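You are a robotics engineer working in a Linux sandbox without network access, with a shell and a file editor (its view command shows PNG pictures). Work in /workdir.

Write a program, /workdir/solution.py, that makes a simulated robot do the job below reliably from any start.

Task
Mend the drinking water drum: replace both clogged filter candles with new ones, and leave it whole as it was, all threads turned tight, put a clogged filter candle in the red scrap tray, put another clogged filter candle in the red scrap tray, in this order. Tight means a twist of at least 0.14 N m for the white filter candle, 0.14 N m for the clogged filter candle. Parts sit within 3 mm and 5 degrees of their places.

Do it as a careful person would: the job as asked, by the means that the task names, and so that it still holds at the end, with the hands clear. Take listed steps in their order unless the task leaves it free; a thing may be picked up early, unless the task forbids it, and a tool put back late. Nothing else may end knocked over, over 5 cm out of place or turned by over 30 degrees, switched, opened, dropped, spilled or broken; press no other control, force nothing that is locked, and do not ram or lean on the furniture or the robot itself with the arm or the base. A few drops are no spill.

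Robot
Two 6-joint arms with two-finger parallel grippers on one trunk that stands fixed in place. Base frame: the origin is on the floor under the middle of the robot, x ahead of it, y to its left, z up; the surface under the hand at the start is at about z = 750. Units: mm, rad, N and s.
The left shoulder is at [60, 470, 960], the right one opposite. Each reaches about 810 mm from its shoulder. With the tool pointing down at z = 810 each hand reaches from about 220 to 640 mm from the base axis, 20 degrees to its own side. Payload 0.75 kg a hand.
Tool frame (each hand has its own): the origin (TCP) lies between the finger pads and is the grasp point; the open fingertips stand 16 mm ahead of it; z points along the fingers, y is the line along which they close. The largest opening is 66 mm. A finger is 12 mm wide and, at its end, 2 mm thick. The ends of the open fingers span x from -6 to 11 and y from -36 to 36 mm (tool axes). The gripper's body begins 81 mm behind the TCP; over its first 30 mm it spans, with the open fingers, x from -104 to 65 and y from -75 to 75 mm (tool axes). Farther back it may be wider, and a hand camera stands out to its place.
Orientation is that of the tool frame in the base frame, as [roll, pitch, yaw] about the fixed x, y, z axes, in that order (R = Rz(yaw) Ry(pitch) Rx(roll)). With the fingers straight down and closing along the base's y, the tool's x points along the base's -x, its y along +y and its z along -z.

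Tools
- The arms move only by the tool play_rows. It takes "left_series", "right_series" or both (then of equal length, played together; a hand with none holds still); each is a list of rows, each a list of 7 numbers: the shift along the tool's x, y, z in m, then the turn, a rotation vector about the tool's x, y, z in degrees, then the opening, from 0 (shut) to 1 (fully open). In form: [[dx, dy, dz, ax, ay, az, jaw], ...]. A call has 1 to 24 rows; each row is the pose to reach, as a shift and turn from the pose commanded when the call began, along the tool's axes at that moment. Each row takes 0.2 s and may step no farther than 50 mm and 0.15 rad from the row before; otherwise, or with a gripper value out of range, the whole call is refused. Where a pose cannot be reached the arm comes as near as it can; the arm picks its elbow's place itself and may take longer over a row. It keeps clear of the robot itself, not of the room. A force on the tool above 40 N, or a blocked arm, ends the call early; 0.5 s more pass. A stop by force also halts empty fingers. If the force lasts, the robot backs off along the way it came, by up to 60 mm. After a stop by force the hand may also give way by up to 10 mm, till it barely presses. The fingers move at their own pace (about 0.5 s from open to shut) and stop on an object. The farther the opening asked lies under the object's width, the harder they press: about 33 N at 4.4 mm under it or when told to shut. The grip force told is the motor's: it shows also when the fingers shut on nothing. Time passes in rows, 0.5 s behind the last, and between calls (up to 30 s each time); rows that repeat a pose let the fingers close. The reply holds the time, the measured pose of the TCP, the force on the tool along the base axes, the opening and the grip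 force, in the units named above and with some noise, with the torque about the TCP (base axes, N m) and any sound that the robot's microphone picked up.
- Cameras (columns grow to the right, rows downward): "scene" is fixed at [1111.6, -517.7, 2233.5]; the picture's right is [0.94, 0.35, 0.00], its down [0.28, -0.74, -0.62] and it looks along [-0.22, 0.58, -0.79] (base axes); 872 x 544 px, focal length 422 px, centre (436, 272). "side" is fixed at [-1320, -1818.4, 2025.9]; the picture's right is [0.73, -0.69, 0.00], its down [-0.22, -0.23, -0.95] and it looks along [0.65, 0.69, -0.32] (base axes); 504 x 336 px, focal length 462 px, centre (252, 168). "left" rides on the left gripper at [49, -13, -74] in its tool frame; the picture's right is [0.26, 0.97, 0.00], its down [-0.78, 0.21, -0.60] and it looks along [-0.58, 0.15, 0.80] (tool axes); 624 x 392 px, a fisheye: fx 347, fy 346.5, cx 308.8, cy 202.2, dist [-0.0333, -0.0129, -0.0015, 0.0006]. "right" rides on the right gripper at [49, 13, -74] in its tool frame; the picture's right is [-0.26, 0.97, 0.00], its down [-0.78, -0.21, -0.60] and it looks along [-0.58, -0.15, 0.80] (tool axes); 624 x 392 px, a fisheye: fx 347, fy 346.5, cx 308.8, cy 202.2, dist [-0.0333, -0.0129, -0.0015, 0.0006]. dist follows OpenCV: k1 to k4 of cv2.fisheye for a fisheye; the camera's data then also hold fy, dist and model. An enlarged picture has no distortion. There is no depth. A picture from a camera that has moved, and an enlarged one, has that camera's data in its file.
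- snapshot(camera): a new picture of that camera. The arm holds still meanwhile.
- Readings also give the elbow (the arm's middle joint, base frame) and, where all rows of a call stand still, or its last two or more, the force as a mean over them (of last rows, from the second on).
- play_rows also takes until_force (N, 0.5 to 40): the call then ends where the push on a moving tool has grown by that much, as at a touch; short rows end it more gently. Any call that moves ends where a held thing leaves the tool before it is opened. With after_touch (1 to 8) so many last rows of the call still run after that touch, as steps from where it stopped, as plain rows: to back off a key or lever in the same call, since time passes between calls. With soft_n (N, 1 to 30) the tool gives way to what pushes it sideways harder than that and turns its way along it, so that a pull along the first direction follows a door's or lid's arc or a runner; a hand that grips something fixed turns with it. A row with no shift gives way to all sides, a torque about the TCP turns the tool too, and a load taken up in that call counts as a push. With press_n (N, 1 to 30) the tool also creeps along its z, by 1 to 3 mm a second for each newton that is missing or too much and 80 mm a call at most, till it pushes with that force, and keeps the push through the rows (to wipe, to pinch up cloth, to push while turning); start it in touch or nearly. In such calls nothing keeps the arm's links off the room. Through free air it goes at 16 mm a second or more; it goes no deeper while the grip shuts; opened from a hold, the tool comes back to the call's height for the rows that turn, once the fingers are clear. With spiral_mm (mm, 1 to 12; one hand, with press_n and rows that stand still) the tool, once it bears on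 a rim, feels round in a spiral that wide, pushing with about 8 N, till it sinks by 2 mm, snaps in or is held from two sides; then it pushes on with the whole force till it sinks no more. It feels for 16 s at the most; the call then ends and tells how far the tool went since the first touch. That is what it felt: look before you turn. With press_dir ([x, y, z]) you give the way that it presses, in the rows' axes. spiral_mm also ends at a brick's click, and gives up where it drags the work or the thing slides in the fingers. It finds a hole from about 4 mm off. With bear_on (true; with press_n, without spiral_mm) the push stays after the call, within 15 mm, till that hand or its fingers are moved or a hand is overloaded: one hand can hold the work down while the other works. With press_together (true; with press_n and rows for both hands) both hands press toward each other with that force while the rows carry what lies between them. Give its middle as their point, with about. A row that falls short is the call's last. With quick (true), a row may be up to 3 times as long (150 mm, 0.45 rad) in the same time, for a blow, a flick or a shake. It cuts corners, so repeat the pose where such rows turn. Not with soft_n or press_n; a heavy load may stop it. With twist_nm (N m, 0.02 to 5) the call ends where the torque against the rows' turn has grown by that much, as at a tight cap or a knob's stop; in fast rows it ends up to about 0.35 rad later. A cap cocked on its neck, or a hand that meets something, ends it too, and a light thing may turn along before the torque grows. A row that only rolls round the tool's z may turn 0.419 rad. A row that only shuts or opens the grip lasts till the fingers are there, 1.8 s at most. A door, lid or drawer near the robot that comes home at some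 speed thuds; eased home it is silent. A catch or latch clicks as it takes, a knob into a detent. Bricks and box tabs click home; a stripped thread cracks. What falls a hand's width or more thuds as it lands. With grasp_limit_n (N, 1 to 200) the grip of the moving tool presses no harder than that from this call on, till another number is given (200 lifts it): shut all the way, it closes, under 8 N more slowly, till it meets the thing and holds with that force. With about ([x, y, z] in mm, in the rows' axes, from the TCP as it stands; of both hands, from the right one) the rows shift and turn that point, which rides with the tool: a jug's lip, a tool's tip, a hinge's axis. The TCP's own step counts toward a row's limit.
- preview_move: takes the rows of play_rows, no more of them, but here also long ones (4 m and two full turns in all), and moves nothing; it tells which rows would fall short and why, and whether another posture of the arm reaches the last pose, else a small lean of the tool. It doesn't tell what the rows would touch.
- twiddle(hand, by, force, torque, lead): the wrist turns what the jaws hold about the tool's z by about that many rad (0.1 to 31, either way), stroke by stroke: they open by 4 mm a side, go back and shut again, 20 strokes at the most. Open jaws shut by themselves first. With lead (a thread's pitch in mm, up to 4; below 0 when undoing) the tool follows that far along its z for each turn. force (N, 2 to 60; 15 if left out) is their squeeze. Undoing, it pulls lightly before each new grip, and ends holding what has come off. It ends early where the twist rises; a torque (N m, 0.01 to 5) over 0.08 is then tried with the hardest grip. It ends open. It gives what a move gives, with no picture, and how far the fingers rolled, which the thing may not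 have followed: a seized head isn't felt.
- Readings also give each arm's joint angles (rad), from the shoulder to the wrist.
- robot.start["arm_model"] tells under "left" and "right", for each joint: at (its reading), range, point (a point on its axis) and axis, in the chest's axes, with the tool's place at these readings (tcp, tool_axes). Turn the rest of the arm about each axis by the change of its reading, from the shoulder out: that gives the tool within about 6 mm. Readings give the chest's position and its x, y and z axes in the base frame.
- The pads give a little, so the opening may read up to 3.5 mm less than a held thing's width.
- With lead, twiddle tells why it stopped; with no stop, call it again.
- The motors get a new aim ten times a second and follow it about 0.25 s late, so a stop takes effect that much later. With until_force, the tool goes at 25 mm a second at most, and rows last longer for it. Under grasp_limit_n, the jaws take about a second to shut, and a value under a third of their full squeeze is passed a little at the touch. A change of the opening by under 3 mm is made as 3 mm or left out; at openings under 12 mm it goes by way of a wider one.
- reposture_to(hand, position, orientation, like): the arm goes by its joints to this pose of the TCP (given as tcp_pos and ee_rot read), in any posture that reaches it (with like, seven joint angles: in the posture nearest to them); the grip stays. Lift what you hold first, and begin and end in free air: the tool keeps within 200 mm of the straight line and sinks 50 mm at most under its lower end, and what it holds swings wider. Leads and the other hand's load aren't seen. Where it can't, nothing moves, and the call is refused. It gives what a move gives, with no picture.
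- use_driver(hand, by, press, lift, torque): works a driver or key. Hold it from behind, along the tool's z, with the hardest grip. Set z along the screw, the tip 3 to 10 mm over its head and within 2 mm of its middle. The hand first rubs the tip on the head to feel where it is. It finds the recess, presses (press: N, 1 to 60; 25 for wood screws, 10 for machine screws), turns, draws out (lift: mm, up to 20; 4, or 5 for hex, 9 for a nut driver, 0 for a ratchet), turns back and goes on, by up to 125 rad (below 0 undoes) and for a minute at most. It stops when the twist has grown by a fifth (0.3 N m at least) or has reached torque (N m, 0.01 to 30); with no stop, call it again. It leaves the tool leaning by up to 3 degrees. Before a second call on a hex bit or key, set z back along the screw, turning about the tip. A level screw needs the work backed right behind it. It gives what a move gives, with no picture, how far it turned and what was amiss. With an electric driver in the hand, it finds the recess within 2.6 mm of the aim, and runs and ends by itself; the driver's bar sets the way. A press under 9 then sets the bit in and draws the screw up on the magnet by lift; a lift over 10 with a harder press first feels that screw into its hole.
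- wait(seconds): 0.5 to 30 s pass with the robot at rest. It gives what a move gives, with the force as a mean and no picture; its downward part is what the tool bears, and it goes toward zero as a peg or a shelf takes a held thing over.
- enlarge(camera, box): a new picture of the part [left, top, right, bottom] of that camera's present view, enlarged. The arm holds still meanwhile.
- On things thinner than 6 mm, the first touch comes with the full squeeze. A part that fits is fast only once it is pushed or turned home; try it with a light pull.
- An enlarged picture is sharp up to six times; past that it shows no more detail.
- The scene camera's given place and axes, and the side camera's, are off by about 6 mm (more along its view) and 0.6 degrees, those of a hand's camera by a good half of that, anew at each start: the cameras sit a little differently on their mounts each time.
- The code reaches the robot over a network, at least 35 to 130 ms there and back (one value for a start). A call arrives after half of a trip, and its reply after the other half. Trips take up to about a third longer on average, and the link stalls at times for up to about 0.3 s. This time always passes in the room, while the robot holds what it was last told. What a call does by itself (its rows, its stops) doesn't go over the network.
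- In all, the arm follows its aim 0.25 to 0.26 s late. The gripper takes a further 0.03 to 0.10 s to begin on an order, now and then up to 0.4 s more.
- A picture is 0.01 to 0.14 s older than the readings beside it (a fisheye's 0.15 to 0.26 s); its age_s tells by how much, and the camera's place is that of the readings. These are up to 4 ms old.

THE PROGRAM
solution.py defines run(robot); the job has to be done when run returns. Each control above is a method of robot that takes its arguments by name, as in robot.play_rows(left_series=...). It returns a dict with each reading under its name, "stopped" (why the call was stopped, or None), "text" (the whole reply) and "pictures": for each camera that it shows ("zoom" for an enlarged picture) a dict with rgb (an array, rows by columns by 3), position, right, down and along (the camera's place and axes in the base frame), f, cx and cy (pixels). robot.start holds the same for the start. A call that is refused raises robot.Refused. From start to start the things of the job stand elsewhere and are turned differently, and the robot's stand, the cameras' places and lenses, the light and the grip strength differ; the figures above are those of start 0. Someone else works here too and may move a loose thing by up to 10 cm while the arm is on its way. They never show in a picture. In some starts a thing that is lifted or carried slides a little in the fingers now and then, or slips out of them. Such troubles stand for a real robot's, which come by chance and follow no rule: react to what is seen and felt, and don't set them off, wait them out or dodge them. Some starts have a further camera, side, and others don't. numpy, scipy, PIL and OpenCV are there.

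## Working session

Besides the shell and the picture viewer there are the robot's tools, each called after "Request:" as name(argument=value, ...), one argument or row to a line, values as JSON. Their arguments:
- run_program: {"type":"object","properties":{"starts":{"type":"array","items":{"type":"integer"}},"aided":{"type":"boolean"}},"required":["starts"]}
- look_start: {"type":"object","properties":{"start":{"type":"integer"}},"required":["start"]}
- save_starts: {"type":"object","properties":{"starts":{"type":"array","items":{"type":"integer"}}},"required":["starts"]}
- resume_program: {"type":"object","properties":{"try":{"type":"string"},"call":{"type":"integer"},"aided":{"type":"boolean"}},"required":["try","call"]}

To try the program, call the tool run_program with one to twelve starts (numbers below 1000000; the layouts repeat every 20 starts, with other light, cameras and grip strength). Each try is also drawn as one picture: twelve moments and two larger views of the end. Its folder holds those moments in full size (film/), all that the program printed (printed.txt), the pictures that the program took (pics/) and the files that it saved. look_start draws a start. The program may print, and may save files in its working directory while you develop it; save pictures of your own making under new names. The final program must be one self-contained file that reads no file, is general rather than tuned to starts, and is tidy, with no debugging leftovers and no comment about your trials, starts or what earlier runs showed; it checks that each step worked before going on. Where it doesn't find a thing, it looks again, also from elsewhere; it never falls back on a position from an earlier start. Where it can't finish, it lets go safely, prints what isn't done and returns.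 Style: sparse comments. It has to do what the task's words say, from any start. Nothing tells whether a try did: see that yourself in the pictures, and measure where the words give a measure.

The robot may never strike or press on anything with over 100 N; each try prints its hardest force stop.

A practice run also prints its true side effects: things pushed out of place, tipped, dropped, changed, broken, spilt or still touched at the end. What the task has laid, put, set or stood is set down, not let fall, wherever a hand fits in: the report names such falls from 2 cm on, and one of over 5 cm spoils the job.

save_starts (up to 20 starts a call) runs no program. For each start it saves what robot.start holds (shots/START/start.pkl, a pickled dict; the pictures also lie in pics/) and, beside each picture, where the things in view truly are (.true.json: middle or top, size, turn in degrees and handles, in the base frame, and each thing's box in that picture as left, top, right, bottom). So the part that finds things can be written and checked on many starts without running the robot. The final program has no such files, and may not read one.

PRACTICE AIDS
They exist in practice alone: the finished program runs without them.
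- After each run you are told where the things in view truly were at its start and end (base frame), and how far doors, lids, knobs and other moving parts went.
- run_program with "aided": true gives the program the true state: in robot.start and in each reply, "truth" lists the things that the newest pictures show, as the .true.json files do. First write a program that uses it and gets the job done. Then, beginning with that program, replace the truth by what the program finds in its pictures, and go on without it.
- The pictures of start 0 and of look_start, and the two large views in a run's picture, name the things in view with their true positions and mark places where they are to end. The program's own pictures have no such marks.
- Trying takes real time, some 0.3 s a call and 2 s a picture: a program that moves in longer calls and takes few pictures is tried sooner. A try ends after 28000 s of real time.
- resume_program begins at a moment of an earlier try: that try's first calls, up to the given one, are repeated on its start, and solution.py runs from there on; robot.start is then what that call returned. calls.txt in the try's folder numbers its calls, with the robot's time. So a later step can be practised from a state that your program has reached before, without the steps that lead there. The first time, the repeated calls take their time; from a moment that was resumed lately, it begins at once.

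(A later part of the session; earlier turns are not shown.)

```bash
cd /workdir; ls; cat build.sh; wc -l src/*.py
```

```text
build.sh
old
pics
runs
shots
solution.py
src
start0
w
#!/bin/bash
cd /workdir/src; cat kin.py things.py vision.py arm.py room.py survey.py job.py main.py > ../solution.py
if [ "$1" != final ]; then cat dev.py $( [ -n "$1" ] && echo $1.py ) >> ../solution.py; fi
  217 src/arm.py
   81 src/dev.py
  485 src/job.py
  125 src/kin.py
  104 src/m7.py
   21 src/m8.py
   19 src/main.py
  117 src/room.py
  167 src/survey.py
  237 src/things.py
  178 src/vision.py
 1751 total
```

```bash
cd /workdir; cat src/job.py
```

```text
class Hands(Bench):
    """Taking, passing and laying down. The left hand takes a candle by its top, the right one by its side."""

    AJAR = 0.87
    TOP = pose(23 * Z)
    SIDES = [(cost, pose(68 * Z, rot(rad(slant) * Y))) for cost, slant in ((0, 72), (0.3, 84), (0.8, 60))]

    @staticmethod
    def approach(grasp, far=75, near=45):
        return [backed(grasp, far), backed(grasp, near), grasp]

    def close_on(self, arm, thing, q, poses):
        """Closes in on a thing with a look from each of two poses, and shuts the fingers at the third."""
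        far, near, grasp = (inv(thing.T) @ T for T in poses[:3])
        if arm.jaw < 1:
            arm.grip(1.0)
        self.go(arm, q)
        self.see(arm, thing)
        if norm(gap(arm.T, thing.T @ far)[:3]) > 12:
            arm.move(thing.T @ far)
        for _ in range(3):
            if norm(gap(arm.T, thing.T @ near)[:3]) < 4.5:
                break
            arm.move(thing.T @ near, step=15, within=3)
            self.see(arm, thing)
        arm.move(thing.T @ grasp, step=10, within=1.5)
        arm.grip(0.0)
        if abs(arm.width - thing.GRIP) > 5:
            raise Trouble(f'the {arm.side} hand has no proper grip')

    def hold(self, arm, thing):
        if isinstance(thing, Candle):
            toward = thing.T[:3, :2].T @ (arm.T[:3, 0] + arm.T[:3, 2])
            thing.T = thing.T @ pose(R=rot(bearing(toward) * Z))
        arm.held, arm.hold = thing, inv(arm.T) @ thing.T

    def release(self, arm, jaws=(AJAR,), distance=70):
        """Opens the fingers, by stages if need be, and draws them back."""
        arm.press(0)
        self.placed()
        arm.held = None
        for jaw in jaws:
            arm.grip(max(jaw, arm.jaw))
        ways = (backed(arm.T, d) for d in np.linspace(distance, 42, 3))
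        clear = [T for T in ways if arm.chain.stretch(T) > 3 and arm.line(T, 25)]
        if clear:
            arm.move(clear[0], step=10)

    def lower(self, arm, place, within=2.5):
        arm.move(shifted(place @ inv(arm.hold), 14 * Z), step=15, within=within)
        arm.move(shifted(place @ inv(arm.hold), -4 * Z), step=4, touch=True)

    def pick_up(self, arm, candle, cramped=False):
        """Takes a candle by its side; where it is cramped, also off its middle and with a finger wedged in."""
        grips, options = self.SIDES, []
        if cramped:
            grips = [(0, pose((0, y, depth), rot(rad(slant) * Y)) @ pose(-3 * Z))
                     for y, depth, slant in itertools.product((-8, 0, 8), (45, 68), (60, 75, 90, 105))]
        for spin, (cost, grip) in itertools.product(rad(np.arange(0, 360, 8)), grips):
            grasp = candle.T @ pose(R=rot(spin * Z)) @ grip
            if abs(grasp[2, 1]) < 0.55 and grasp[2, 2] < 0.1:
                options.append((cost + 3 * abs(grasp[2, 1]), self.approach(grasp) + [shifted(grasp, 60 * Z)]))
        plan = self.choose(arm, options, [candle], -9 if cramped else -3)
        self.park(self.other(arm))
        self.close_on(arm, candle, *plan)
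        self.hold(arm, candle)
        arm.move(shifted(arm.T, 60 * Z), step=10)

    def hand_over(self, giver, taker):
        candle, best = giver.held, (np.inf, None, None)
        grips = [(0, self.TOP)] if taker is self.left else self.SIDES[2:]
        self.track(giver.look(), candle)
        places = itertools.product((110, 150, 200), (15, 55), (170, 210, 250, 290), (30, 45), (-60, -85))
        for z, x, y, lean, azimuth in places:
            T = Candle.at(apply(self.board, (x, y, z)), rad(azimuth), rad(lean))
            offered, cost = T @ inv(giver.hold), z / 80 + self.whim()
            if cost < best[0]:
                extra, q = self.rate(giver, [offered, backed(offered, 70)], [taker])
                cost += extra
            if cost < best[0]:
                cost += min(c + self.rate(taker, self.approach(T @ grip), [giver])[0] for c, grip in grips)
                best = min(best, (cost, q, offered), key=lambda b: b[0])
        if best[1] is None:
            raise OutOfReach('the hands cannot meet')
        self.park(taker)
        self.go(giver, best[1])
        giver.press(0)
        self.track(giver.look(), candle)
        options = [(cost, self.approach(candle.T @ grip)) for cost, grip in grips]
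        self.close_on(taker, candle, *self.choose(taker, options, [giver]))
        self.placed()
        self.hold(taker, candle)
        giver.held = None
        self.release(giver)
        self.park(giver)

    def fetch(self, arm, candle):
        """Gets a loose candle into a hand, wherever it is."""
        if candle.lost:
            self.seek(candle)
        for cramped, picker in itertools.product((False, True), (self.right, self.left)):
            if not self.holder(candle):
                with contextlib.suppress(OutOfReach):
                    self.pick_up(picker, candle, cramped)
        if not self.holder(candle):
            raise OutOfReach(f'neither hand can take the {candle.name}')
        if self.left.held and self.left.hold[2, 2] < 0.8:
            self.lay(self.left, self.lane())
            self.pick_up(self.right, candle)
        if arm.held is not candle:
            self.hand_over(self.other(arm), arm)

    def lane(self):
        """Places for a lying candle between tray and drum, with their costs; the first leaves room for a second."""
        taken = any(isinstance(t, Candle) and not t.new and not self.holder(t) for t in self.things)
        places = []
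        for x, y, turn in itertools.product(range(-5, 151, 15), range(150, 321, 15), (0, -0.35, -0.7, 0.35)):
            p = apply(self.board, (x, y, 25))
            cost = norm((x - 80, y - 190)) / 50 if taken else norm((x - 70, y - 300)) / 25 + max(245 - y, 0) / 6
            places.append((cost + abs(turn), Candle.at(p, self.right.azimuth(p) + turn, np.pi / 2)))
        return places

    def lay(self, arm, places, tray=None):
        """Lays the held candle at the best of some (cost, pose), on the board or in a tray."""
        candle, options = arm.held, []
        self.track(arm.look(), candle)
        for (cost, place), spin in itertools.product(places, (0, -0.25, 0.25)):
            if np.min(self.distances(apply(place, candle.BALLS[:, :3])) - candle.BALLS[:, 3]) > 8:
                T = place @ pose(R=rot(spin * Z)) @ inv(arm.hold)
                options.append((cost + 2 * abs(spin), [shifted(T, 85 * Z), T, backed(T, 70)]))
        q, poses = self.choose(arm, options)
        place = poses[1] @ arm.hold
        self.go(arm, q)
        self.track(arm.look(), candle)
        if tray:
            place = inv(tray.resting()) @ place
            self.see(arm, tray)
            place = tray.resting() @ place
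        self.lower(arm, place)
        self.release(arm, (0.78, 0.78, self.AJAR if tray else 1.0))
        candle.T = place
        self.see(arm, candle)


class Job(Hands):
    ROLL, TIGHT = 2.95, 0.39
    TURNED = loose(5, 0.5, 1.5, 6)

    def __init__(self, robot):
        super().__init__(robot)
        self.closed, self.home = None, None

    def carry_lid(self, places):
        """Takes the lid by its knob, brings it over the best of some (cost, pose), and returns that pose."""
        arm, lid, options = self.left, self.lid, []

        def high(T, grip):
            return shifted(T, (BOARD + self.drum.HEIGHT + 25 - T[2, 3]) * Z) @ grip

        if arm.held:
            self.placed()
            grips = [(0, inv(arm.hold))]
        else:
            lid.T, grips = lid.resting(), []
            knob = apply(lid.T, 37 * Z)
            for lean, swing in itertools.product((16, 24, 32, 40), (0, -0.25, 0.25)):
                grasp = backed(pose(knob, downward(arm.azimuth(knob) + swing, rad(lean))), 9)
                grips.append((abs(lean - 24) / 20 + abs(swing), inv(lid.T) @ grasp))
        for (cost, place), (extra, grip) in itertools.product(places, grips):
            taking = [] if arm.held else self.approach(lid.T @ grip, 75, 35)
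            options.append((cost + extra, taking + [high(lid.T, grip), high(place, grip), place @ grip]))
        q, poses = self.choose(arm, options, [lid])
        place = poses[-1] @ (arm.hold if arm.held else inv(poses[2]) @ lid.T)
        if not arm.held:
            self.close_on(arm, lid, q, poses)
            self.hold(arm, lid)
        arm.move(high(lid.T, inv(arm.hold)), step=15)
        self.see(arm, lid)
        arm.move(high(place, inv(arm.hold)))
        self.see(arm, lid)
        return place

    def open_drum(self):
        arm, lid = self.left, self.lid
        if lid.lost:
            self.seek(lid)
        if arm.held or lid.p[2] > BOARD + 75:
            if self.home is None and not arm.held:
                self.drum.T = pose((*lid.middle[:2], BOARD), self.drum.T[:3, :3])
            places = []
            for x, y in itertools.product(range(30, 391, 20), range(230, 671, 20)):
                place = pose(apply(self.board, (x, y, 0)), lid.resting()[:3, :3])
                column = np.vstack([apply(place, lid.BALLS[:, :3] + z * Z) for z in (0, 40, 150)])
                away = norm(place[:3, 3] - self.drum.p)
                if 248 < away < 300 and self.distances(column, [lid]).min() > 28:
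                    places.append((away / 30 + 3 * (y < 450), place))
            place = self.carry_lid(places)
            self.lower(arm, place)
            self.release(arm)
            lid.T = place
            self.see(arm, lid)

    def find_sockets(self):
        """Sees how the drum is turned; socket 0 becomes the farther one."""
        drum = self.drum
        self.seek(drum, distance=260)
        if drum.T[:3, 0] @ (drum.p - self.left.chain.shoulder) > 0:
            drum.T = drum.T @ pose(R=rot(np.pi * Z))
        self.closed = inv(drum.resting()) @ pose((*drum.resting()[:2, 3], self.lid.LEVELS[1]), self.lid.resting()[:3, :3])
        self.home = drum.resting()[:3, 3]

    def find_drum(self):
        """Seeks the drum anew; where someone has moved it, that is its place from now on."""
        if self.left.held:
            self.hand_over(self.left, self.right)
        before = self.drum.resting()
        self.seek(self.drum, distance=260)
        self.home = self.home + gap(before, self.drum.resting())[:3]

    def slide(self, shift):
        """Slides the drum over the board by one of its candles."""
        arm, drum, options = self.left, self.drum, []
        if arm.held:
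            self.hand_over(arm, self.right)
        for (candle, seat), lean in itertools.product(drum.parts(), rad([0, 12, 24])):
            p = apply(drum.T @ seat, self.TOP[:3, 3])
            grasp = pose(p, downward(arm.azimuth(p), lean))
            options.append((3 * lean + 20 * (candle.undone > 1), self.approach(grasp) + [shifted(grasp, shift)]))
        self.close_on(arm, drum, *self.choose(arm, options))
        arm.move(shifted(arm.T, shift), step=4, within=2.5)
        drum.T = shifted(drum.T, shift)
        self.release(arm)
        self.see(arm, drum, spread=self.TURNED)

    def bring_near(self, k):
        """Keeps the drum as near to its place as the reach for a socket allows."""
        arm, drum = self.left, self.drum
        if drum.lost:
            self.find_drum()
        above, back = shifted(drum.resting() @ drum.seat(k) @ self.TOP, 45 * Z), self.home - drum.resting()[:3, 3]
        lack = 18 - arm.chain.stretch(shifted(above, back))
        shift = back - 1.05 * lack * (lack > 8) * heading(arm.azimuth(above[:3, 3]))
        if arm.chain.stretch(above) < 9 or norm(shift) > 22:
            self.slide(shift if lack > 8 or norm(shift) > 22 else -10 * heading(arm.azimuth(above[:3, 3])))

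    def way_in(self, k, grip, heights, rolls):
        """Plans the way down to a socket by two heights, leaning about the candle's tip where the arm is short."""
        arm, drum, options = self.left, self.drum, []
        drum.T = drum.resting()
        tip = apply(drum.T @ drum.seat(k), Candle.LENGTH * Z)

        def tool(height, roll, lean=0.0):
            axes = downward(arm.azimuth(tip), lean, -roll - arm.offset[5])
            return backed(pose(tip + height * Z, axes), Candle.LENGTH) @ grip

        for roll in rolls:
            cost = sum(4 * arm.hidden(drum, tool(height, roll)) for height in heights)
            options += [(cost + 2 * lean, [tool(heights[0], roll, lean), tool(heights[1], roll), tool(0, roll)])
                        for lean in rad([0, 6, 12, 18, 24])]
        return self.choose(arm, options)

    def grip_socket(self, k, way):
        """Sees to it that the hand grips a socket's candle, with room for the wrist to roll one way."""
        arm, height = self.left, 80
        if arm.jaw == 0:
            if way * arm.raw[5] < self.ROLL - 0.4:
                return
            self.release(arm, distance=46)
            arm.roll(-way * self.ROLL)
            height = 44
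        self.bring_near(k)
        self.close_on(arm, self.drum, *self.way_in(k, self.TOP, (height, 44), [-way * self.ROLL]))

    def turn(self, k, angle, force=0, **options):
        """Unscrews a socket's candle by an angle, stroke by stroke; tells whether no twist stopped it."""
        arm, candle = self.left, self.drum.candles[k]
        way, goal = np.sign(angle), candle.undone + angle
        while way * (goal - candle.undone) > 0.08:
            self.grip_socket(k, way)
            if force:
                arm.press(force)
            before = arm.raw[5]
            ran = arm.roll(np.clip(arm.command[5] + goal - candle.undone, -self.ROLL, self.ROLL), touch=True, **options)
            candle.undone += arm.raw[5] - before
            if not ran or abs(arm.raw[5] - arm.command[5]) > 0.06:
                return False
        return True

    def loosen(self, k):
        """Breaks a thread's hold while leaning on it, so that the drum does not turn along."""
        arm, drum = self.left, self.drum
        self.grip_socket(k, 1)
        for force in (14, 22, 28):
            before, roll, undone = drum.T, arm.command[5], drum.candles[k].undone
            self.turn(k, 0.22, force, step=0.06)
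            self.see(arm, drum, spread=self.TURNED)
            if abs(gap(before, drum.T)[5]) < 0.1:
                return self.turn(k, 1.3, force, step=0.15)
            arm.roll(roll, step=0.06, touch=True)
            drum.T, drum.candles[k].undone = before, undone
        raise Trouble('the drum turns along with the candle')

    def detach(self, k):
        candle = self.drum.candles[k]
        candle.T, candle.lost = self.drum.T @ self.drum.seat(k), False
        self.drum.candles[k] = None
        self.things.append(candle)

    def attach(self, k, candle):
        self.left.held, self.drum.candles[k] = None, candle
        self.things.remove(candle)

    def gauge(self, k, candle):
        """How far a candle's tip is beside and above its seat."""
        tip = apply(inv(self.drum.T @ self.drum.seat(k)) @ candle.T, candle.LENGTH * Z)
        return norm(tip[:2]), candle.LENGTH - tip[2]

    def take_out(self, k):
        arm, drum, candle = self.left, self.drum, self.drum.candles[k]
        if not candle:
            return
        if candle.undone < 1 or candle.new:
            self.loosen(k)
        if not self.turn(k, max(candle.THREAD + 3.3 - candle.undone, 5)):
            raise Trouble(f'the {candle.name} does not turn')
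        self.detach(k)
        self.hold(arm, candle)
        arm.move(shifted(arm.T, 15 * Z), step=5, within=3)
        if not self.track(arm.look(), drum) or norm(gap(drum.T, drum.resting()) * [0, 0, 1, 120, 120, 0]) > 5:
            arm.move(shifted(arm.T, -15 * Z), step=5, touch=True)
            self.attach(k, candle)
            raise Trouble(f'the {candle.name} is not free of its thread')
        arm.move(self.way_in(k, inv(arm.hold), (155, 22), [arm.raw[5]])[1][0], step=15)

    def lay_aside(self, candle):
        self.fetch(self.right, candle)
        self.lay(self.right, self.lane())

    def put_in(self, k):
        """Stands a new candle in a socket."""
        arm, drum, candle = self.left, self.drum, self.new[k]
        self.bring_near(k)
        self.fetch(arm, candle)
        self.see(arm, candle)
        q, poses = self.way_in(k, inv(arm.hold), (155, 22), np.linspace(-1, 2.6, 10))
        above, hover = (inv(drum.T) @ T @ arm.hold for T in poses[:2])
        self.go(arm, q)
        self.see(arm, drum, candle)
        arm.move(drum.T @ above @ inv(arm.hold), within=8)
        for _ in range(6):
            for within in (2.5, 1.0, 1.0, 1.0):
                arm.move(drum.T @ hover @ inv(arm.hold), 12, within, point=apply(arm.hold, candle.LENGTH * Z))
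                self.see(arm, drum, candle)
                if self.gauge(k, candle)[0] < 1.4:
                    break
            arm.move(shifted(drum.T @ hover @ inv(arm.hold), -19 * Z), step=4, touch=True)
            self.see(arm, drum, candle)
            beside, rise = self.gauge(k, candle)
            if beside < 3 and rise < 8.4:
                askew = norm(apply(arm.hold, candle.LENGTH * Z)[:2]) > 4
                self.attach(k, candle)
                candle.undone = candle.THREAD
                return askew and self.release(arm)
        arm.move(poses[0], step=15)
        raise Trouble('the new candle does not find its socket')

    def snug(self, k):
        """Turns a candle on in small steps; tells whether the twist has come up to tight."""
        arm, drum, first, twists = self.left, self.drum, self.drum.T, [0]
        while drum.candles[k].undone > -4:
            self.grip_socket(k, -1)
            arm.press(14)
            for _ in range(10):
                step = 0.035 if twists[-1] < 0.2 else 0.01 * (twists[-1] < self.TIGHT)
                arm.roll(arm.command[5] - step)
                drum.candles[k].undone -= step
                twists.append(-arm.twist)
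                if min(twists[-2:]) > self.TIGHT:
                    return True
            self.see(arm, drum, spread=self.TURNED)
            if gap(first, drum.T)[5] < -0.12:
                if np.median(twists[-5:]) < self.TIGHT - 0.08:
                    raise Trouble('the drum turns along with the candle')
                return True
        return False

    def fit(self, k):
        """Puts a new candle in and screws it tight; one that does not go home comes out again."""
        arm, drum, candle = self.left, self.drum, self.new[k]
        if candle not in drum.candles:
            self.put_in(k)
        if candle.undone > 1:
            self.turn(k, 0.9 - candle.undone, 6, twist_nm=0.2)
        tight = self.snug(k)
        arm.roll(arm.raw[5])
        self.release(arm)
        self.see(arm, drum, spread=self.TURNED)
        self.detach(k)
        home = self.gauge(k, candle)[1] < 3.5 if self.track(arm.look(), candle) else candle.undone < 3
        self.attach(k, candle)
        if not (tight and home):
            self.take_out(k)
            raise Trouble('the new candle does not come tight on its seat')
        candle.undone = 0.0

    def lid_lean(self):
        """Looks which way the lid leans: toward its low side."""
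        self.see(self.left, self.lid, spread=self.HELD)
        return self.lid.T[:3, 2] * (1, 1, 0)

    def close_drum(self):
        arm, lid, drum = self.left, self.lid, self.drum
        self.open_drum()
        self.find_drum()
        if norm(self.home - drum.resting()[:3, 3]) > 25:
            self.slide(self.home - drum.resting()[:3, 3])
        place = self.carry_lid([(0, drum.resting() @ self.closed)])
        for _ in range(6):
            self.lower(arm, place, within=0.8)
            lean = self.lid_lean()
            if norm(lean) < rad(1.2):
                break
            place = shifted(place, 1.8 * unit(lean))
        if norm(lean) < rad(3) and lid.p[2] < lid.LEVELS[1] + 6:
            self.release(arm)
        if arm.held or norm(self.lid_lean()) > rad(1.3) or lid.p[2] > lid.LEVELS[1] + 3:
            raise Trouble('the lid does not sit in the drum')
        self.park(arm)

    def in_tray(self, candle):
        inside = abs(apply(inv(self.tray.resting()), candle.middle)) < [*(self.tray.HALF - 15), 48]
        return inside.all() and not self.holder(candle)

    def scrap(self, candle):
        tray = self.tray
        self.seek(tray, distance=260)
        if candle.lost:
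            self.seek(candle)
        if not self.in_tray(candle):
            self.fetch(self.right, candle)
            spots = itertools.product((-4, 4), (-51, -43, -35, 0, 35, 43, 51), (0, np.pi), (0, -0.2, 0.2))
            self.lay(self.right, [(abs(abs(y) - 43) / 12 + abs(turn),
                                   tray.resting() @ Candle.at((x, y, tray.FLOOR + 25), end + turn, np.pi / 2))
                                  for x, y, end, turn in spots], tray)
        if not self.in_tray(candle):
            raise Trouble('the clogged candle does not lie in the tray')

    def clear(self):
        for arm in self.arms:
            self.park(arm)

    def recover(self):
        """Frees the empty hands, and lifts what the others hold."""
        for arm in self.arms:
            with contextlib.suppress(Trouble):
                if arm.held:
                    arm.move(shifted(arm.T, 15 * Z), step=8)
                elif arm.jaw == 0 or self.gaps(arm, [arm.q]).min() < 15:
                    self.release(arm)

    def attempt(self, step, *arguments):
        for self.failures in range(5):
            try:
                step(*arguments)
                return True
            except Trouble as trouble:
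                print(f'Trouble: {trouble}.')
                self.recover()
        return False

    def let_go(self):
        for arm in self.arms:
            if arm.held is self.lid:
                self.attempt(self.open_drum)
            elif arm.held:
                self.attempt(self.lay_aside, arm.held)
        for arm in self.arms:
            with contextlib.suppress(Trouble):
                if arm.held:
                    centres, radii = arm.balls(arm.q)
                    arm.move(shifted(arm.T, (BOARD - np.min(centres[:, 2] - radii)) * Z), step=5, touch=True)
                    self.release(arm)
        self.attempt(self.clear)
```

```bash
cd /workdir; cat src/kin.py src/arm.py
```

```text
import contextlib
import itertools

import cv2
import numpy as np
from scipy.ndimage import gaussian_filter1d
from scipy.spatial.transform import Rotation

X, Y, Z = np.eye(3)
norm = np.linalg.norm
rad = np.radians


class Trouble(Exception):
    pass


class OutOfReach(Trouble):
    pass


def unit(v):
    v = np.asarray(v, float)
    return v / (norm(v, axis=-1, keepdims=True) + 1e-12)


def rot(v):
    return cv2.Rodrigues(np.asarray(v, float))[0]


def rotvec(R):
    return Rotation.from_matrix(R[:3, :3]).as_rotvec()


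def pose(p=(0, 0, 0), R=np.eye(3)):
    T = np.eye(4)
    T[:3, :3], T[:3, 3] = R, p
    return T


def inv(T):
    return pose(-T[:3, :3].T @ T[:3, 3], T[:3, :3].T)


def apply(T, points):
    return np.asarray(points, float) @ T[:3, :3].T + T[:3, 3]


def gap(A, B):
    """Shift and turn that take pose A to pose B, in base axes."""
    return np.r_[B[:3, 3] - A[:3, 3], rotvec(B[:3, :3] @ A[:3, :3].T)]


def nudged(T, d):
    return pose(T[:3, 3] + d[:3], rot(d[3:]) @ T[:3, :3])


def shifted(T, d):
    return pose(T[:3, 3] + d, T[:3, :3])


def backed(T, distance):
    return shifted(T, -distance * T[:3, 2])


def heading(angle):
    return np.array([np.cos(angle), np.sin(angle), 0.0])


def bearing(v):
    return np.arctan2(v[1], v[0])


def downward(azimuth, lean=0.0, roll=0.0):
    """Axes with z down, leant out toward the azimuth; at roll 0, x lies on the near side."""
    return rot(azimuth * Z) @ rot((np.pi - lean) * Y) @ rot(roll * Z)


class Chain:
    """An arm's kinematics: waist, shoulder, elbow and a wrist whose three axes meet."""

    def __init__(self, start, side):
        model = start['arm_model'][side]
        self.live = [i for i, a in enumerate(model['axis']) if norm(a) > 0.5]
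        self.limits = np.array(model['range'])[self.live].T
        upright, axes, points = np.eye(4), [], []
        for i in self.live:
            axis, point = unit(model['axis'][i]), np.array(model['point'][i])
            axes.append(upright[:3, :3] @ axis)
            points.append(apply(upright, point))
            turn = rot(-model['at'][i] * axis)
            upright = upright @ pose(point - turn @ point, turn)
        self.sign = np.sign(np.sum(axes, axis=1))
        self.shoulder = points[1] + start['chest position']
        upper = points[2] - points[1]
        self.crank = np.arctan2(upper[0], upper[2])
        self.links = norm(upper), norm(points[4] - points[2]), norm(apply(upright, model['tcp']) - points[4])

    def frames(self, q):
        """Poses of the elbow, the wrist and the tool."""
        a = q * self.sign
        R = rot(a[0] * Z) @ rot((a[1] + self.crank) * Y)
        elbow = pose(self.shoulder + self.links[0] * R[:, 2], R @ rot((a[2] - self.crank) * Y))
        wrist = elbow @ pose(self.links[1] * Z, rot(a[3] * Z) @ rot(a[4] * Y))
        return elbow, wrist, wrist @ pose(self.links[2] * Z, rot(a[5] * Z))

    def fk(self, q):
        return self.frames(q)[2]

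    def stretch(self, T):
        """How many mm the wrist could go farther out."""
        return sum(self.links[:2]) - norm(backed(T, self.links[2])[:3, 3] - self.shoulder)

    def ik(self, T):
        """The posture with the elbow up and the wrist bent down that gives a pose, or None."""
        upper, fore, hand = self.links
        d = backed(T, hand)[:3, 3] - self.shoulder
        span = norm(d)
        if not 100 < span < upper + fore:
            return None
        rise = np.arccos((upper ** 2 + span ** 2 - fore ** 2) / (2 * upper * span))
        bend = np.arccos((span ** 2 - upper ** 2 - fore ** 2) / (2 * upper * fore))
        a = [bearing(d), np.arccos(d[2] / span) - rise - self.crank, bend + self.crank]
        M = (rot(a[0] * Z) @ rot((a[1] + a[2]) * Y)).T @ T[:3, :3]
        return self.sign * np.r_[a, bearing(M[:, 2]), np.arccos(np.clip(M[2, 2], -1, 1)), np.arctan2(M[2, 1], -M[2, 0])]


class Arm:
    """One arm, moved by its true joint angles: the readings, their offsets and the gears' slack."""

    SLACK = rad([0.1, 0, 0, 0.26, 0, 0.7])
    # Likely errors of the joints' zeros, of the camera's place and turn on the hand, and of the arm's stand.
    ERROR = np.r_[rad([1.5, 0.8, 1.2, 3.2, 2, 2.4]), np.full(3, 2.5), np.full(3, rad(0.3)), 3, 3, 1]
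    STIFFNESS = 210.0
    PACE = np.array([0.06, 0.06, 0.06, 0.1, 0.1, 0.1])
    FINGER = np.array([(7, -1, 17), (-7, -1, 17), (7, 4, 17), (-7, 4, 17), (14, 34, -25), (18, 45, -50),
                       (-16, -1, -60), (16, 2, -60), (20, 60, -70), (-16, -1, -81)])

    def __init__(self, room, side):
        self.room, self.robot, self.side = room, room.robot, side
        start = self.robot.start
        self.chain = Chain(start, side)
        self.error, self.slack = np.zeros(15), np.zeros(6)
        self.jaw, self.held, self.hold, self.anchored = 1.0, None, None, False
        # How far each joint comes to rest from its command, after rising and after falling.
        self.lag = rad([[-0.25, 0.2, -0.3, -0.15, -0.15, -0.4], [0.25, 2.0, 0.8, 0.15, 0.3, 0.4]])
        self.raw = self.command = np.array(start[side + '_joint angles'])[self.chain.live]
        self.mount = inv(self.chain.fk(self.raw)) @ camera_pose(start['pictures'][side])
        self.read(start)

    def note(self, raw):
        self.slack, self.raw = np.clip(self.slack + self.raw - raw, -self.SLACK, self.SLACK), raw

    def read(self, reply):
        self.note(np.array(reply[self.side + '_joint angles'])[self.chain.live])
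        self.width = reply[self.side + '_gripper_width']
        self.twist = np.dot(reply[self.side + '_ft_torque'], self.chain.fk(self.raw)[:3, 2])

    def camera(self, joints, error):
        return shifted(self.chain.fk(joints + error[:6]) @ nudged(self.mount, error[6:12]), (error - self.error)[12:])

    def correct(self, error):
        self.chain.shoulder = self.chain.shoulder + (error - self.error)[12:]
        self.error = error

    def view(self, picture, T):
        """A picture as taken with the tool at a pose."""
        fingers = [apply(T, (self.FINGER + self.width / 2 * Y) * (1, s, 1)) for s in (1, -1)]
        others = self.room.placed()
        if self.held:
            self.held.T = T @ self.hold
        return View(picture, T @ nudged(self.mount, self.error[6:12]), fingers, others)

    def look(self):
        picture = self.robot.snapshot(camera=self.side)['pictures'][self.side]
        told = self.chain.ik(shifted(camera_pose(picture) @ inv(self.mount), self.error[12:]))
        if told is not None and abs(told - self.raw).max() < 0.02:
            self.note(told)
        view = self.view(picture, self.T)
        view.arm, view.joints = self, self.raw + self.slack
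        return view

    def hidden(self, thing, T):
        """The share of a thing's outline that would be out of sight with the tool at a pose."""
        view = self.view(self.robot.start['pictures'][self.side], T)
        return 1 - len(view.outline(thing, thing.T)[0]) / (len(view.outline(thing, thing.T, whole=True)[0]) + 1)

    def aim(self, point, distance, axes):
        """The tool's pose for a look at a point along the z of some axes, clear of the fingers."""
        camera = backed(pose(point, axes), distance) @ pose(R=rot(np.pi / 2 * Z) @ rot(rad(-14) * X))
        return camera @ inv(self.mount)

    @property
    def offset(self):
        return self.error[:6]

    @property
    def q(self):
        return self.raw + self.offset + self.slack

    @property
    def T(self):
        return self.chain.fk(self.q)

    def azimuth(self, p):
        return bearing(p - self.chain.shoulder)

    def solve(self, T, margin=0.0):
        """The posture for a pose, or None."""
        q = self.chain.ik(T)
        low, high = self.chain.limits + self.offset
        return q if q is not None and (q > low + margin).all() and (q < high - margin).all() else None

    def line(self, goal, step, q=None):
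        """Postures along the straight way to a pose, or None."""
        path = [self.q if q is None else q]
        start = self.chain.fk(path[0])
        d = gap(start, goal)
        n = int(max(1, np.ceil(norm(d[:3]) / step), np.ceil(norm(d[3:]) / 0.12)))
        for k in range(1, n + 1):
            path.append(self.solve(nudged(start, d * k / n)))
            if path[-1] is None or abs(path[-1] - path[-2]).max() > 1.2:
                return None
        return path[1:]

    def play(self, commands, touch=False, **options):
        """Plays joint commands as rows; tells whether they ran to their end."""
        fine = [self.command]
        for q in np.clip(commands, *(self.chain.limits + [[0.01], [-0.01]])):
            last = fine[-1]
            d, change = gap(self.chain.fk(last), self.chain.fk(q)), abs(q - last)
            turn = change[5] / 0.41 if change[:5].max() < 1e-9 else max(change[5], norm(d[3:])) / 0.14
            n = int(np.ceil(max(1, norm(d[:3]) / 45, turn)))
            fine += [last + (q - last) * k / n for k in range(1, n + 1)]
        for i in range(1, len(fine), 24):
            base, rows, turn = inv(self.chain.fk(self.command)), [], np.zeros(3)
            for q in fine[i:i + 24]:
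                D = base @ self.chain.fk(q)
                v = rotvec(D)
                turn = min((v + k * 2 * np.pi * unit(v) for k in (0, -1, 1)), key=lambda w: norm(w - turn))
                rows.append([*map(float, D[:3, 3] / 1000), *map(float, np.degrees(turn)), self.jaw])
            if not self.ended(self.robot.play_rows(**{self.side + '_series': rows}, **options), q, touch):
                return False
        return True

    def ended(self, reply, command, touch=False):
        """Takes in the reply to a move; a stop that was not looked for is trouble."""
        for arm in self.room.arms:
            arm.read(reply)
        self.command = command
        if reply['stopped']:
            self.command, self.anchored = self.raw, False
        self.room.check_loads()
        if reply['stopped'] and not touch:
            raise Trouble(f'the {self.side} arm was stopped')
        return not reply['stopped']

    def follow(self, path, touch=False):
        """Follows postures, each joint led by its slack and by what its friction holds it back."""
        first, last, way = self.raw, self.q, np.zeros(6)
        commands = [self.command]
        for q in path:
            moves = abs(q - last) > 0.0011
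            way, last = np.where(moves, np.sign(q - last), way), np.where(moves, q, last)
            commands.append(np.where(way != 0, self.led(last, way), commands[-1]))
        self.play(commands[1:] + commands[-1:], touch)
        if not touch:
            self.learn(first, way)

    def led(self, q, way):
        return q - self.offset + way * self.SLACK - np.where(way > 0, *self.lag)

    def learn(self, first, way):
        lag = self.raw - self.command
        for j in np.flatnonzero(way):
            side = int(way[j] < 0)
            stirred = (self.raw[j] - first[j]) * way[j] > 0.001
            self.lag[side, j] = np.clip(lag[j] if stirred else lag[j] - way[j] * 0.001, -0.04, 0.07)
            self.lag[1 - side, j] = (min if side else max)(self.lag[1 - side, j], self.lag[side, j])

    def move(self, goal, step=25.0, within=None, touch=False, point=(0, 0, 0)):
        """Goes straight to a pose, and corrects till a point of the tool is within so many mm."""
        for _ in range(6 if within else 1):
            if within and norm(apply(self.T, point) - apply(goal, point)) < within:
                if norm(gap(self.T, goal)[3:]) < 0.015 + within * 0.005:
                    break
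            path = self.line(goal, step)
            if path is None:
                raise Trouble(f'the {self.side} hand cannot reach its goal')
            self.follow(path, touch)

    def anchor(self):
        """Rows count from the last command, which a stop leaves unknown: gives a new one in full."""
        command = self.raw - self.lag.mean(0)
        T, like = self.chain.fk(command), np.zeros(7)
        like[self.chain.live] = command
        with contextlib.suppress(self.robot.Refused):
            reply = self.robot.reposture_to(
                hand=self.side, position=(T[:3, 3] - self.error[12:]).tolist(), like=like.tolist(),
                orientation=Rotation.from_matrix(T[:3, :3]).as_euler('xyz').tolist())
            self.anchored = True
            self.ended(reply, command)

    def sweep(self, q):
        """Goes to a posture by its joints, starting and ending gently."""
        if not self.anchored:
            self.anchor()
        n = int(np.max(abs(q - self.q) / self.PACE)) + 3
        self.follow(self.q + np.outer(np.sin(np.linspace(0, np.pi / 2, n + 1)[1:]) ** 2, q - self.q))

    def grip(self, jaw):
        self.jaw = jaw
        self.play([self.command] * 2, touch=True)

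    def roll(self, angle, step=0.41, **options):
        """Rolls the wrist to a reading."""
        angles = np.linspace(self.command[5], angle, int(abs(angle - self.command[5]) / step) + 2)[1:]
        return self.play([np.r_[self.command[:5], a] for a in angles], **options)

    def press(self, force):
        """Leans down on what the hand holds; with no force, lets shoulder and elbow rest."""
        elbow, _, tool = self.chain.frames(self.q)
        command = self.command.copy()
        for j, joint in ((1, self.chain.shoulder), (2, elbow[:3, 3])):
            lever = (tool[:3, 3] - joint) @ heading(self.azimuth(tool[:3, 3])) / 1000
            lead = force * lever / self.STIFFNESS - self.lag[0, j] if force else -self.lag[:, j].mean()
            command[j] = self.raw[j] + lead
        self.play([command] * 2, touch=True)

    def balls(self, q):
        """Balls that cover the forearm, the hand and its load: centres and radii."""
        elbow, wrist, tool = self.chain.frames(q)
        half = (self.width if self.held else 66) / 2
        finger = (2, 1, 11, 5), (0, 3, -3, 9), (0, 6, -25, 15), (0, 8, -55, 24)
        hand = [(x, s * (half + y), z, r) for s in (1, -1) for x, y, z, r in finger]
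        hand += [(0, y, -100, 27) for y in (-55, -20, 20, 55)]
        hand += [(0, 0, -145, 32), (*self.mount[:3, 3], 13), (-82, 0, -103, 28), (-45, 0, -120, 22)]
        if self.held:
            hand += list(np.c_[apply(self.hold, self.held.BALLS[:, :3]), self.held.BALLS[:, 3]])
        hand = np.array(hand, float)
        forearm = np.linspace(wrist[:3, 3], elbow[:3, 3], 6)
        return np.vstack([apply(tool, hand[:, :3]), forearm]), np.r_[hand[:, 3], np.full(6, 38)]
```

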